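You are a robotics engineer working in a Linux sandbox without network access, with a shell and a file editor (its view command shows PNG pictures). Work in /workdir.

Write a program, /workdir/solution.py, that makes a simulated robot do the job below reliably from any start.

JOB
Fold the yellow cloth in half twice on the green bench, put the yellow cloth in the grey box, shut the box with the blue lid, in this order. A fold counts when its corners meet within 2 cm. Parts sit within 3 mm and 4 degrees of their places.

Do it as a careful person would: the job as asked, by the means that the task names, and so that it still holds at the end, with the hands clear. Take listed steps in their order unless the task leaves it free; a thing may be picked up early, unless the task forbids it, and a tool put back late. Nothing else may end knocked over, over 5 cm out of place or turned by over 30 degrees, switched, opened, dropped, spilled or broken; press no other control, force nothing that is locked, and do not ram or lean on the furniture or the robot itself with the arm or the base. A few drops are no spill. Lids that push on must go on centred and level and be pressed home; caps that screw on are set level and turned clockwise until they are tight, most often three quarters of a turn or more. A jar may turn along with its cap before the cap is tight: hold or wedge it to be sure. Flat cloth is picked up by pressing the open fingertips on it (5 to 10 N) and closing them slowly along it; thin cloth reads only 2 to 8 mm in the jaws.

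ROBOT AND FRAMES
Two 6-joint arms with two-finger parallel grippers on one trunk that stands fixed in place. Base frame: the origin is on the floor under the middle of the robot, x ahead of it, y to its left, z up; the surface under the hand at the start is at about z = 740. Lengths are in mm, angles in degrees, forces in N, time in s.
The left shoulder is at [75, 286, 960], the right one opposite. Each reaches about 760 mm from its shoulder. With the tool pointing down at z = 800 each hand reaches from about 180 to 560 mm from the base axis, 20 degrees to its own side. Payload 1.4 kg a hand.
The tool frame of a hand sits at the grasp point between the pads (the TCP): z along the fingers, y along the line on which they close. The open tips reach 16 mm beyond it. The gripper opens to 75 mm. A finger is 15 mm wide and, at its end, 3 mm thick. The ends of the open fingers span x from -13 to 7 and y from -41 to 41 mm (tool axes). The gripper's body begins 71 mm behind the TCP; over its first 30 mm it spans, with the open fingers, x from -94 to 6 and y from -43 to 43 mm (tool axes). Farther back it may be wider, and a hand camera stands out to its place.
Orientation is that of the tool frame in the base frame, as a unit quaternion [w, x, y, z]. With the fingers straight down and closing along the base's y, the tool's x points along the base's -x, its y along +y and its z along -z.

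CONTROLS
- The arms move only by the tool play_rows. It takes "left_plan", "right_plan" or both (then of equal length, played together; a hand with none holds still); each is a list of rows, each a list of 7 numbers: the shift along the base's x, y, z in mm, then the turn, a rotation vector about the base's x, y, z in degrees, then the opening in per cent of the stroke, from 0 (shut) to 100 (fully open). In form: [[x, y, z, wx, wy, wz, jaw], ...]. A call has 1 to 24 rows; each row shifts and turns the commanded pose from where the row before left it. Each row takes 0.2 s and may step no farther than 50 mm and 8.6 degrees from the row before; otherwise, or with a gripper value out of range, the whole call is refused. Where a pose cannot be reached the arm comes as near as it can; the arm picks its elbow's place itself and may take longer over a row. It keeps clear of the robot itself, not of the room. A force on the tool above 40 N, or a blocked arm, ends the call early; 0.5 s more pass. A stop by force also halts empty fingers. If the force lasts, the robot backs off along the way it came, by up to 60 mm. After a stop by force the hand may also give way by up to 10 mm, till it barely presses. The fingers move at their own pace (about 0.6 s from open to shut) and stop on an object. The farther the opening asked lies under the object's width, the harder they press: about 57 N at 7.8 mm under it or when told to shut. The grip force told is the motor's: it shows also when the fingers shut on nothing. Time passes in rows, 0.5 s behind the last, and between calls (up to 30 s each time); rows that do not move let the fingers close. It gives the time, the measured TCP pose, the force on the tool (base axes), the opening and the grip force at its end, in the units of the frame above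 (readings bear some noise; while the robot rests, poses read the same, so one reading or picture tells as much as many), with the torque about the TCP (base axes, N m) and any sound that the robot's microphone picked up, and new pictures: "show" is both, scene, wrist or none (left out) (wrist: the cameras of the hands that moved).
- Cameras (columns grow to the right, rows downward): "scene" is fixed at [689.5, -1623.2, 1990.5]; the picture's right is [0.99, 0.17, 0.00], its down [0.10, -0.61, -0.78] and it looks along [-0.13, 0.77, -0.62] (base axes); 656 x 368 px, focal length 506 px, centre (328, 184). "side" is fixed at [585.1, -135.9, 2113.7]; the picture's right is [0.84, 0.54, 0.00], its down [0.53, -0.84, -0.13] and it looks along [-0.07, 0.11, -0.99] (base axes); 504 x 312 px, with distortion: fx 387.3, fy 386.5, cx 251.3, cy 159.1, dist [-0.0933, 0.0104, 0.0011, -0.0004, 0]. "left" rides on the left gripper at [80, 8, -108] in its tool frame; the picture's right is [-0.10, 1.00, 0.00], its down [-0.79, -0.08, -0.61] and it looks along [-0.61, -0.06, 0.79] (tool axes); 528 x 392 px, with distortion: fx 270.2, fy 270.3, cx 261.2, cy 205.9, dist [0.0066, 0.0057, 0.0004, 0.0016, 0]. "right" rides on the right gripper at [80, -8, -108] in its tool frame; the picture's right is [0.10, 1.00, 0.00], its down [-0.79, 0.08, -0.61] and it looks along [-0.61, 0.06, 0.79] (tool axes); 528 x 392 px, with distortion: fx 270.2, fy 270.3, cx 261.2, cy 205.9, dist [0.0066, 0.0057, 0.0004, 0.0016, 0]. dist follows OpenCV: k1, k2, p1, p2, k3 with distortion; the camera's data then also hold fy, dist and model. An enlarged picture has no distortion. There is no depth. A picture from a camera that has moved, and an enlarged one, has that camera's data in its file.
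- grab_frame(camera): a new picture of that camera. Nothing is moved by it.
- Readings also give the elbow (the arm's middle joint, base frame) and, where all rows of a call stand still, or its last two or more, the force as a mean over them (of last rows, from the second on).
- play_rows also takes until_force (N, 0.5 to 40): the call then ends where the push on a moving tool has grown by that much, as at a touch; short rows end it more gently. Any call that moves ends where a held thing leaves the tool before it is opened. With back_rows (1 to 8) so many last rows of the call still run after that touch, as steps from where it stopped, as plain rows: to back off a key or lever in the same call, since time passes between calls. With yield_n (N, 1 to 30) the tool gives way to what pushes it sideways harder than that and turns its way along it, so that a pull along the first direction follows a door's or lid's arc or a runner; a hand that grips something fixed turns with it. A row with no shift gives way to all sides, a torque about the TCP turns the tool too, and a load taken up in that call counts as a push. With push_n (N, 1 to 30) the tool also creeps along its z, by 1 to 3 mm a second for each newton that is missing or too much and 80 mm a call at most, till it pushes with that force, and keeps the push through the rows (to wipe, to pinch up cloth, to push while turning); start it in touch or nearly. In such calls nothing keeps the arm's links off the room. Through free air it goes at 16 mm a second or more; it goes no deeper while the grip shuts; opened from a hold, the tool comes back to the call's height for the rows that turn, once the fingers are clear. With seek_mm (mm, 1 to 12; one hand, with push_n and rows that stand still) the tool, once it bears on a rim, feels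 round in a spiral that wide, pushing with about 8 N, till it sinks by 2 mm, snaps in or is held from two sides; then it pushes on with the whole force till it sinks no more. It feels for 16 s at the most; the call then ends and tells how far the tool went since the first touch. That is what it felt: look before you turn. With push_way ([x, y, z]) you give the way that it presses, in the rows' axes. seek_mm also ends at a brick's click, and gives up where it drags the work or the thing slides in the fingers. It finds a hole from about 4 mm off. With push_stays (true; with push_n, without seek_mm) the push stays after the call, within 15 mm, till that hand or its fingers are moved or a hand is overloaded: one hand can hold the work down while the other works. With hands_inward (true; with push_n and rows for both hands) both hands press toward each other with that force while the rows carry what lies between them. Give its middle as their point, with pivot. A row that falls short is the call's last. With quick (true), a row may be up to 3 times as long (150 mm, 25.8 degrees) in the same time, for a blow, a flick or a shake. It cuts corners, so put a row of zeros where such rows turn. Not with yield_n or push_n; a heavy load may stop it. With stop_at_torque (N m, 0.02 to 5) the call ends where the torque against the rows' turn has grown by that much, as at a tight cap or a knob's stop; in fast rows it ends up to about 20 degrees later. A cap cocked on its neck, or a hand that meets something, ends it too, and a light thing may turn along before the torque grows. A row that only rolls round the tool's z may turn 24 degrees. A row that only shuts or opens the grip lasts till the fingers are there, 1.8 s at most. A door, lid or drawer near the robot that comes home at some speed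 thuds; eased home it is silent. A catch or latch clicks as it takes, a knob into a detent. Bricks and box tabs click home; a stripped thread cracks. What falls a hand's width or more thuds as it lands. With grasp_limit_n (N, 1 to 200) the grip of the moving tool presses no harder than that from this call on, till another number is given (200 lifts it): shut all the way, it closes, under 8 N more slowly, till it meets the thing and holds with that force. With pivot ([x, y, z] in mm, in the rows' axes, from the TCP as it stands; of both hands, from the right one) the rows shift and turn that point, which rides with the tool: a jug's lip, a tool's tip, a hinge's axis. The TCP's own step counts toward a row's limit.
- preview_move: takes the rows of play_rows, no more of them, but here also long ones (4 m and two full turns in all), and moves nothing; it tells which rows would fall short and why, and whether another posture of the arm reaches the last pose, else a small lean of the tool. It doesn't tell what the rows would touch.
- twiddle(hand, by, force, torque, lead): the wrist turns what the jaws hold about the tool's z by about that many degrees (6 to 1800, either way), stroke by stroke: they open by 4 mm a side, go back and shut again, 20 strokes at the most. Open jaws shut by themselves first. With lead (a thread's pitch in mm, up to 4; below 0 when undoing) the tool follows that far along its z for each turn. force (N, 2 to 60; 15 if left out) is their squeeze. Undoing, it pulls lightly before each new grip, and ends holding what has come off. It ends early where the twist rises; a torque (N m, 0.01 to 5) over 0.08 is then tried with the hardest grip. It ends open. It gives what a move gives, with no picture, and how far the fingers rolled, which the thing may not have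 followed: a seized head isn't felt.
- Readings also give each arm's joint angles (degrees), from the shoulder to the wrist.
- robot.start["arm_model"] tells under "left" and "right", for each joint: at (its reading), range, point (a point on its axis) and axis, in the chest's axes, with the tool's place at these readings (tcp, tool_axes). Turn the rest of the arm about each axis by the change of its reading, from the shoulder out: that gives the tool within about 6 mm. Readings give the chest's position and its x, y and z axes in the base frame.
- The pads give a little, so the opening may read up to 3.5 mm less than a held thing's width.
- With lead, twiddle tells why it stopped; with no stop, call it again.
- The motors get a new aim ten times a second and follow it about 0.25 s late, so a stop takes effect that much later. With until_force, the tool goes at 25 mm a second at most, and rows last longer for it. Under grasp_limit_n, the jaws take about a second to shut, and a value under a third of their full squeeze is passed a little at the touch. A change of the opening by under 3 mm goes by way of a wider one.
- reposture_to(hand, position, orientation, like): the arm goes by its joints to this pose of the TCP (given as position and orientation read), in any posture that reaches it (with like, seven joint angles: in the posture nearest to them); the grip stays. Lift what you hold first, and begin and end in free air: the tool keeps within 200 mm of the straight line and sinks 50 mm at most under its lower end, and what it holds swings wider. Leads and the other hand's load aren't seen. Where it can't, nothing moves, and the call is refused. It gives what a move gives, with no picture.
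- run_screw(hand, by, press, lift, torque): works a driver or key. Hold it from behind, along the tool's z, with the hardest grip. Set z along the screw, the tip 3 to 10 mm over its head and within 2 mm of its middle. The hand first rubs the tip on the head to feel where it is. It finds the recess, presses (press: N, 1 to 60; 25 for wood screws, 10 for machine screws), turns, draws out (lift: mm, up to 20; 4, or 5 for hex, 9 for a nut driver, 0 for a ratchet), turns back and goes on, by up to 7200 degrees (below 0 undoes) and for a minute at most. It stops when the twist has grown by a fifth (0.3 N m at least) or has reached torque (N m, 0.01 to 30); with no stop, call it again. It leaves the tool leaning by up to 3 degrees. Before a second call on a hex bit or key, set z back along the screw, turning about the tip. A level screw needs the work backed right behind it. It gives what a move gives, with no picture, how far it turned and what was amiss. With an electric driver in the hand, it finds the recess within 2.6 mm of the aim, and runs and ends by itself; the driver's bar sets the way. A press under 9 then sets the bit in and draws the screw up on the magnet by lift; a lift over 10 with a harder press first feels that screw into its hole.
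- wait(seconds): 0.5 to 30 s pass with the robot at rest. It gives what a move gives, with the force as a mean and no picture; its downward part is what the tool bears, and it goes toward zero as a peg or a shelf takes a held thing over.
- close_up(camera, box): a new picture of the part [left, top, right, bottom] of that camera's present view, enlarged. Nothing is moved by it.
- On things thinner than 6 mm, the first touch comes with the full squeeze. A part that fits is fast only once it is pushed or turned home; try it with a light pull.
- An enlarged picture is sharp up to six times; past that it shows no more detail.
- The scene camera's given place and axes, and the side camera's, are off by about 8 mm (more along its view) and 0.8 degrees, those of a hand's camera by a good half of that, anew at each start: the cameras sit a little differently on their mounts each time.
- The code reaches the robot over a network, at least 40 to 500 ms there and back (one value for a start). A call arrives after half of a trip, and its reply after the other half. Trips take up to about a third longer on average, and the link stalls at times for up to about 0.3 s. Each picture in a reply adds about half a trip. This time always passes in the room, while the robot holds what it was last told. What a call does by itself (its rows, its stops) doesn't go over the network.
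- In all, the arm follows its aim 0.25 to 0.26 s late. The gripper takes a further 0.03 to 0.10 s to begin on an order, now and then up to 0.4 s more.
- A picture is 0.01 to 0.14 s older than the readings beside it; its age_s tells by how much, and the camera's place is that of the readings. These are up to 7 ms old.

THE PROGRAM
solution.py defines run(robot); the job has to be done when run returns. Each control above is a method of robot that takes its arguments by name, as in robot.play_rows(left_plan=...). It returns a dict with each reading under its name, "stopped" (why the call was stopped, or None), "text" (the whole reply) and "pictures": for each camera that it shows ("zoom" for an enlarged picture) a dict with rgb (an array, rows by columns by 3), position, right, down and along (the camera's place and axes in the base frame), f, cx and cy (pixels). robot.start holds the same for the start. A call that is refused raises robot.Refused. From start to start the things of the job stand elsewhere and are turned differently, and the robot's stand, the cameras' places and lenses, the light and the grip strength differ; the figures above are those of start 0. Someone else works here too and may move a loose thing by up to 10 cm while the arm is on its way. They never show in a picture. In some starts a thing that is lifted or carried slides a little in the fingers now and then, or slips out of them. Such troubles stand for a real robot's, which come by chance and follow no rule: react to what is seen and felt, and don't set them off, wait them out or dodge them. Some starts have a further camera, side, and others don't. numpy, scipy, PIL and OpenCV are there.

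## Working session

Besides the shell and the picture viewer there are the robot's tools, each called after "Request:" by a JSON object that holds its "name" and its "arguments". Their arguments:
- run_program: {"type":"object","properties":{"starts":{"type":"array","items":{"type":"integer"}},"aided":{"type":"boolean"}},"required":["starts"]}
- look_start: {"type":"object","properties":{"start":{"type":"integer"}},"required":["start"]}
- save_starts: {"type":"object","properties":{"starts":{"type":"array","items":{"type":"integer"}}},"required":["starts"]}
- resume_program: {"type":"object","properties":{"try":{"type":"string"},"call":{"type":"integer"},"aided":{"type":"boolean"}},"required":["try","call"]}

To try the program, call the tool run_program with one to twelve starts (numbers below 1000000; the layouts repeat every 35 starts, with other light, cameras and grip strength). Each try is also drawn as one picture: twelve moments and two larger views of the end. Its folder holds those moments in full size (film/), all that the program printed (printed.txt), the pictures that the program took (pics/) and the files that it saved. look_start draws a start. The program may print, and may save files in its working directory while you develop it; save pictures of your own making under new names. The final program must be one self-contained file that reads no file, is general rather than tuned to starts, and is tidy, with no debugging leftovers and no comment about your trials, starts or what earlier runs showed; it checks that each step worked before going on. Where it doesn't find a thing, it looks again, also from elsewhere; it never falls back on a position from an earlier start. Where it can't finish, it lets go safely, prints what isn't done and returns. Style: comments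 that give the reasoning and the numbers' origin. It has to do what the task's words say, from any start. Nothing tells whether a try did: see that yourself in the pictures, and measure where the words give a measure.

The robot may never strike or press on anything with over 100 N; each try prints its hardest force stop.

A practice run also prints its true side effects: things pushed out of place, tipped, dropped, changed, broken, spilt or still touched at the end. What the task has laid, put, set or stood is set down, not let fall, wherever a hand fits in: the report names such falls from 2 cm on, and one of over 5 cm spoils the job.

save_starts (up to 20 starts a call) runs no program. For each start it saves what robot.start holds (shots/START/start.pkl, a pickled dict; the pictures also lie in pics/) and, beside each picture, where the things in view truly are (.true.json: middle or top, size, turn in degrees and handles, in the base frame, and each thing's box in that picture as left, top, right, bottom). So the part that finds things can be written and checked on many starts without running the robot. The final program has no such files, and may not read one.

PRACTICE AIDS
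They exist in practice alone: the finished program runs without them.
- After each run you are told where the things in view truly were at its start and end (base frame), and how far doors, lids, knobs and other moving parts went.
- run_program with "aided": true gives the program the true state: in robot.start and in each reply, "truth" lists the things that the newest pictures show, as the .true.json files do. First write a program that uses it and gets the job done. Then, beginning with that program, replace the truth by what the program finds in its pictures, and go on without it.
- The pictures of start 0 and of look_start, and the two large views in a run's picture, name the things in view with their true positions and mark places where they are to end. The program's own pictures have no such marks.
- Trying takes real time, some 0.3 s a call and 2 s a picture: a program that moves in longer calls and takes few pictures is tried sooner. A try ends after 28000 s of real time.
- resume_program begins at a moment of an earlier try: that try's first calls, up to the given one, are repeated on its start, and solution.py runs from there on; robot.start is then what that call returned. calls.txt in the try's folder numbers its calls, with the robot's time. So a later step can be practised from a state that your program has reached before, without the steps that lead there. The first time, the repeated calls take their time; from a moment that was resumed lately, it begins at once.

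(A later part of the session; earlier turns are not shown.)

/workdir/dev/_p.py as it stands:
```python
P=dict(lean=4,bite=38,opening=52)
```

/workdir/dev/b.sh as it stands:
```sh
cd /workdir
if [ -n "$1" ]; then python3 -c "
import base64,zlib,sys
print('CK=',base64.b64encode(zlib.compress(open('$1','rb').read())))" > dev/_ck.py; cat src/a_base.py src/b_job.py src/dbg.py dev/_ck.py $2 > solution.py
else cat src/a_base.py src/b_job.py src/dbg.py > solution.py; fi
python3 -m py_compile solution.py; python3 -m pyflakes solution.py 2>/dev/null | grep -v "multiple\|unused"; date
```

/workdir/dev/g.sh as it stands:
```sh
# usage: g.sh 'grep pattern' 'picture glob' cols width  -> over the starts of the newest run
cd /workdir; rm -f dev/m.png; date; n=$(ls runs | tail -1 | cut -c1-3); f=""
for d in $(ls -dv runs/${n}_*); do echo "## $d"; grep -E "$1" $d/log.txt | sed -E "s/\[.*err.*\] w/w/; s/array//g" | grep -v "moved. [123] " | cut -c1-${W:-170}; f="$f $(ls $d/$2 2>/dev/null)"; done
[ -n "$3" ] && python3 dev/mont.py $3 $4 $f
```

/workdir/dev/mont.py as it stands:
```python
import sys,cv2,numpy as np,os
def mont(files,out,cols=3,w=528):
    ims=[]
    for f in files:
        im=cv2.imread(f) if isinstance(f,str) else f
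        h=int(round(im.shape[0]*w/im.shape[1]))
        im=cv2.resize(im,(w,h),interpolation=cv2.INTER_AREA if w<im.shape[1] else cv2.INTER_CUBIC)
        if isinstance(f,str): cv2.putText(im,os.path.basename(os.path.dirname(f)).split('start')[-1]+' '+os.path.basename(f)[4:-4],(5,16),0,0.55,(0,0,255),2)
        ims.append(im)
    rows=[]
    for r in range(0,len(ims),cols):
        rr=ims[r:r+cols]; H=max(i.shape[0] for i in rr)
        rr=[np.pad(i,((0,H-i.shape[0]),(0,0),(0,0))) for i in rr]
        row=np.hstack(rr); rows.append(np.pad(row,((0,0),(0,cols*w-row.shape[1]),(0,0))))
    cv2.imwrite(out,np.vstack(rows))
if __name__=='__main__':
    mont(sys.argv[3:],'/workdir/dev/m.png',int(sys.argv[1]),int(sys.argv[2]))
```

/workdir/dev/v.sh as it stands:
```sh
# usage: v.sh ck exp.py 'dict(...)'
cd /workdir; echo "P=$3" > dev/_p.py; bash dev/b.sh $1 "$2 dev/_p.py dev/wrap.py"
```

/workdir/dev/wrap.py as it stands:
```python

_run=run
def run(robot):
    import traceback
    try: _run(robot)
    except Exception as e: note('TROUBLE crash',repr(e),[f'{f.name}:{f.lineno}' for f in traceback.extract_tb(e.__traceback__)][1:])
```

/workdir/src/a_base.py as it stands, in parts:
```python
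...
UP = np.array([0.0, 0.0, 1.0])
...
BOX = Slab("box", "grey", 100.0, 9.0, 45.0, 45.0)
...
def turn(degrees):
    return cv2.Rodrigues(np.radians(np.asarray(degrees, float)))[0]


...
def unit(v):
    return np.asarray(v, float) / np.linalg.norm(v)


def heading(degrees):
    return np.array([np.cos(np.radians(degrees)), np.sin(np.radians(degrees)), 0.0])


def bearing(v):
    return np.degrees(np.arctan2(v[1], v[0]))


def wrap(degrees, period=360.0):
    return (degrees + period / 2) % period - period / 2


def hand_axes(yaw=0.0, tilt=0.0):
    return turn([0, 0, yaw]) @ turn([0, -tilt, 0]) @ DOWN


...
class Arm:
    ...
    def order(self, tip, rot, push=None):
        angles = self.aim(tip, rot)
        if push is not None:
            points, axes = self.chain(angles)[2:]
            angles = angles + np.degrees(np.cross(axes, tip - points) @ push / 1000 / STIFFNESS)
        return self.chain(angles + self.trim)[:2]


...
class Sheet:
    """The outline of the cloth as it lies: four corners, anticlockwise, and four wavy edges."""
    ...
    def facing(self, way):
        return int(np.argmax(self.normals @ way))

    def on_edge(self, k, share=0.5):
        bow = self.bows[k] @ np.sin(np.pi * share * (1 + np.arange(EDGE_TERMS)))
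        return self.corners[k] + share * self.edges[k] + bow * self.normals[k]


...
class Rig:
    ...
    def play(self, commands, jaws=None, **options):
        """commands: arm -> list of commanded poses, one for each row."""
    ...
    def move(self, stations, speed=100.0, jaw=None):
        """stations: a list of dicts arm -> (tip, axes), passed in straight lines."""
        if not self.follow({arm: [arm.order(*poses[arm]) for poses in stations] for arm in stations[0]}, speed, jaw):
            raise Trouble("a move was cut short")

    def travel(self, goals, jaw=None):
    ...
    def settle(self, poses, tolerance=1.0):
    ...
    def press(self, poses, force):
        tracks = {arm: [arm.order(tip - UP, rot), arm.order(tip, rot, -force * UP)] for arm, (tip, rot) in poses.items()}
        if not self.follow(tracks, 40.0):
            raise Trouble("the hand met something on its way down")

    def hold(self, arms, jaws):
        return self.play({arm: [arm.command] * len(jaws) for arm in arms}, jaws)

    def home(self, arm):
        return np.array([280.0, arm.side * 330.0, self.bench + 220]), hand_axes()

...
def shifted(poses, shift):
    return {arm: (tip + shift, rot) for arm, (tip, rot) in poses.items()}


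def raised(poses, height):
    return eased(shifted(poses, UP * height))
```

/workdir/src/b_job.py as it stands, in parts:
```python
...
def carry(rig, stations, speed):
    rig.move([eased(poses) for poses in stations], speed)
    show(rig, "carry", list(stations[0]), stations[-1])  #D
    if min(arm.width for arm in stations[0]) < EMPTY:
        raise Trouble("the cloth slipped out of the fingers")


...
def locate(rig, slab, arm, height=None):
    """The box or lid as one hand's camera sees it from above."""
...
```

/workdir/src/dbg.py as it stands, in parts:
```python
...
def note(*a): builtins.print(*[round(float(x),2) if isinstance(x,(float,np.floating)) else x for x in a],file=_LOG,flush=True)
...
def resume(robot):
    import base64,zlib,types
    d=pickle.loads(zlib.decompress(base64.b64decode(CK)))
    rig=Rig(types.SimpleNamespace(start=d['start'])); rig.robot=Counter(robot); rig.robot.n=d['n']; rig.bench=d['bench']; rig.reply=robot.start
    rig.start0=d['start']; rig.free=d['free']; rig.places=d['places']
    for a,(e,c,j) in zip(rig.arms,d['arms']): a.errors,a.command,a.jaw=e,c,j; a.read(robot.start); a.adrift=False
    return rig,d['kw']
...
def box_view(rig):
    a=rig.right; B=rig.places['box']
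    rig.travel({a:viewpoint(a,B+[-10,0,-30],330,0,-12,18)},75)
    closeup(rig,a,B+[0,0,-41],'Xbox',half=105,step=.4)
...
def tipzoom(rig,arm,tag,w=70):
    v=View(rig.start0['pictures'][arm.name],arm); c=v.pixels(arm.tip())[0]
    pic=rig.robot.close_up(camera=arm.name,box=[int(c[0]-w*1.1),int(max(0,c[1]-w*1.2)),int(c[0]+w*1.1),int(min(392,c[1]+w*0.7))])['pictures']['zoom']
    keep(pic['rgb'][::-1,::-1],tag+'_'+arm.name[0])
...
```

View /workdir/dev/m.png

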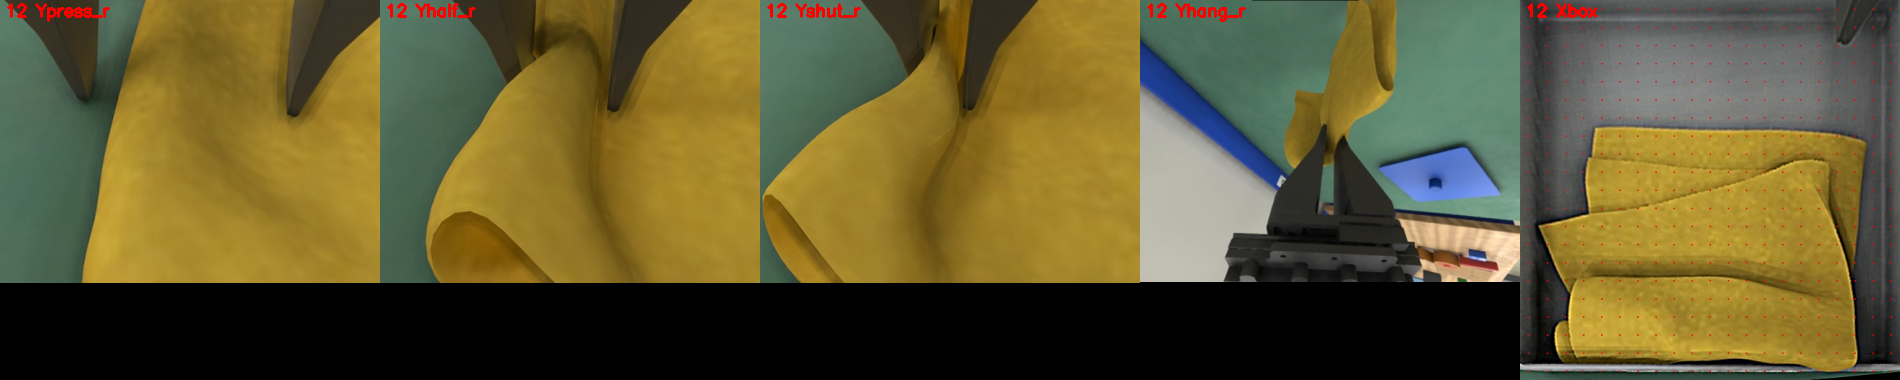

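```bash
cd /workdir && grep -E "settled|shut|carry|moved" runs/034_start12/log.txt | cut -c1-170; ls runs/034_start12/film; cat runs/034_start12/calls.txt | tail -14 | cut -c1-150
```

```text
  [moved] 79 117.6 yellow cloth [513.0, -16.0, 745.0] 
  [moved] 79 117.6 blue lid [472.0, 371.0, 758.0] 111.0
  [moved] 79 117.6 grey box [450.0, -320.0, 762.0] -90.0
settled r 127.1 [459.5  10.9 754.6] err [-1.8 -0.2 -0.9] [-0.3  0.2  0. ] F [-1.2 -0.1 -1.4] w 51.8
shut r 133.2 [473.2   3.4 743.3] err [-10.5   5.4  -0.2] [0.7 2.1 0.6] F [-1.2  1.1  5.8] w 8.4
  [moved] 94 134.6 yellow cloth [513.0, -24.0, 746.0] 
  [moved] 95 138.4 yellow cloth [527.0, -22.0, 880.0] 
carry r 138.4 [523.3 -27.1 936.7] err [-3.6  0.1 -6.8] [ 4.5 -7.7 -0.1] F [-4.2 -2.4 -1.7] w 7.9
  [moved] 97 142.7 yellow cloth [565.0, -318.0, 886.0] 
carry r 142.7 [ 565.1 -320.6  942.9] err [-3.8  0.8  0.9] [-0.1  0.1 -0.4] F [0.9 0.3 0.1] w 3.1
  [moved] 98 148.1 yellow cloth [463.0, -322.0, 765.0] 
  [moved] 99 149.8 yellow cloth [454.0, -322.0, 751.0] 
carry r 149.8 [ 405.9 -321.5  760.9] err [5.  0.8 4.9] [-0.1 -1.5  0.1] F [-1.  -0.8 -0.1] w 3.1
  [moved] 101 154.0 yellow cloth [420.0, -317.0, 792.0] 
  [moved] 102 157.4 yellow cloth [405.0, -320.0, 756.0] 
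00_0s.png
01_16s.png
02_34s.png
03_48s.png
04_60s.png
05_71s.png
06_88s.png
07_100s.png
08_112s.png
09_126s.png
10_143s.png
11_158s.png
90 130.8 s play_rows
91 130.9 s close_up
92 133.2 s play_rows
93 133.3 s close_up
94 134.6 s play_rows
95 138.4 s play_rows
96 138.5 s grab_frame
97 142.7 s play_rows
98 148.1 s play_rows
99 149.8 s play_rows
100 151.4 s play_rows
101 154.0 s play_rows
102 157.4 s play_rows
103 157.5 s close_up
```

```bash
cd /workdir && cat > dev/e19.py <<'EOF'
def sweep(rig, arm, pin, way, opening, force, gap):
    tip,rot=pin; extra=np.zeros(3)
    def go(jaws): rig.play({arm:[arm.order(tip+extra-way*j/2,rot,-force*UP) for j in jaws]},jaws)
    marks=np.linspace(opening,gap,3)
    for j0,j1 in zip(marks,marks[1:]):
        go(list(np.linspace(j0,j1,4)[1:]))
        for _ in range(3):
            lag=(tip-way*j1/2-arm.tip())*[1,1,0]
            note('  step',arm.width,'lag',lag@way,lag@np.cross(UP,way),'z',arm.tip()[2]-rig.bench,'F',arm.force)
            if np.linalg.norm(lag)<2: break
            extra=extra+0.9*lag; go([j1,j1])
    go([gap/2,0,0,0])
    note('  swept',arm.name,'w',arm.width,'lag',(tip-arm.tip())@way,'z',arm.tip()[2]-rig.bench)
    arm.trim=np.zeros(6)

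def pack(rig, packet, loose, size):
    arm, opening, bite, tilt = rig.right, P["opening"], P["bite"], P['tilt']
    rig.travel({rig.left: rig.home(rig.left)})
    box = locate(rig, BOX, arm)
    def held(place, yaw, lean):
        return {arm: (place, turn(-lean * heading(yaw + 90)) @ hand_axes(yaw + 90, tilt))}
    spine = packet.facing(-loose)
    inward = unit(packet.normals[(spine + 2) % 4] - packet.normals[spine])
    along, angle = np.cross(UP, inward), bearing(inward)
    tip = packet.on_edge(spine) + inward * bite
    tip += along * ((packet.middle - tip) @ along) + 3 * UP
    pin = held(tip, angle, P["lean"]); grip=shifted(pin,-inward*opening/2)
    rig.travel(raised(grip, 100), opening)
    rig.move([shifted(grip, 25 * UP)], 80, opening)
    rig.settle(shifted(grip, 25 * UP))
    rig.press(grip, P["force"])
    tipzoom(rig, arm, "Ypress",120)
    sweep(rig,arm,pin[arm],inward,opening,P['force'],P['gap'])
    tipzoom(rig, arm, "Yshut",120)
    rig.move([pin], 80)
    carry(rig, [held(tip + forward * heading(angle) + high * UP, angle, lean)
                for forward, high, lean in ((15, 50, 7), (50, 150, 10), (50, 200, 10))], 70)
    tipzoom(rig, arm, "Yhang",170)
    yaw = wrap(bearing(box[1][:, 0]), 90)
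    floor = box[0] - UP * (BOX.depth - 4)
    end=bite-76-2
    path = [held(floor + forward * heading(yaw) + high * UP, yaw, lean)
            for forward, high, lean in ((120, 200, 20), (120, 150, 20), (60, 140, 25), (0, 90, 25), (end+18, 35, 25), (end, 14, 25))]
    carry(rig, path[:1], 110)
    carry(rig, path[1:], 50)
    tipzoom(rig, arm, "Ylaid",170)
    rig.hold([arm], [6, 12, 20, 28, 36, 36])
    tipzoom(rig, arm, "Yopen",170)
    rig.move([raised(shifted(path[-1],-12*heading(yaw)), 28), raised(shifted(path[-1],-25*heading(yaw)), 100)], 50)
    return box

def run(robot):
    rig,kw=resume(robot); sheet=Sheet(*kw['sheet']); loose=kw['loose']
    for k,v in dict(lean=4,bite=30,opening=42,force=8,gap=16,tilt=10).items(): P.setdefault(k,v)
    note(P)
    pack(rig,sheet,loose,kw['size'])
    box_view(rig)
EOF
bash dev/v.sh runs/033_start12/s2_*.ck dev/e19.py 'dict()'
```

```text
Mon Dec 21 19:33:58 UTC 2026
```

Request:
{"name": "resume_program", "arguments": {"try": "033_start12", "call": 78, "aided": true}}

```text
start 12: the program ran to its end; ended at 162 s after 28 calls; force stops 0; side effects: none; picture: runs/035_start12/film.png
truly, at the start (base frame, mm): yellow cloth middle [458.0, -19.0, 741.0]; green bench top [599.0, 0.0, 740.0], turned -90.0 degrees; box top [450.0, -320.0, 744.0], turned -90.0 degrees; blue lid middle [472.0, 371.0, 758.0], turned 111.0 degrees; grey box middle [450.0, -320.0, 762.0], turned -90.0 degrees
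truly, at the end (base frame, mm): yellow cloth middle [448.0, -320.0, 749.0]; green bench top [599.0, 0.0, 740.0], turned -90.0 degrees; box top [450.0, -320.0, 744.0], turned -90.0 degrees; blue lid middle [472.0, 371.0, 758.0], turned 111.0 degrees; grey box middle [450.0, -320.0, 762.0], turned -90.0 degrees
```

```bash
cd /workdir && bash dev/g.sh 'step|swept|carry|TROUBLE|STOP|moved' 'z*[XY]*.png' 3 480
```

```text
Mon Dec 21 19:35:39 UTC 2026
## runs/035_start12
  [moved] 79 117.5 yellow cloth [513.0, -16.0, 745.0] 
  [moved] 79 117.5 blue lid [472.0, 371.0, 758.0] 111.0
  [moved] 79 117.5 grey box [450.0, -320.0, 762.0] -90.0
  step 26.9 lag 3.76 1.84 z 0.71 F [-6.8 -3.6  7.9]
  step 27.8 lag 2.81 1.07 z 1.13 F [-2.7 -1.   8.1]
  step 28.7 lag 0.84 0.97 z 1.13 F [-0.9  0.2  8.5]
  step 15.3 lag 0.7 1.17 z 1.06 F [-4.6 -2.8  9. ]
  swept right w 3.5 lag 7.89 z 1.72
  [moved] 96 142.5 yellow cloth [517.0, -17.0, 885.0] 
carry r 142.5 w 3.2
  [moved] 98 146.2 yellow cloth [569.0, -319.0, 892.0] 
carry r 146.2 w 3.2
  [moved] 99 151.7 yellow cloth [460.0, -320.0, 770.0] 
  [moved] 100 153.4 yellow cloth [449.0, -320.0, 751.0] 
carry r 153.4 w 3.2
```

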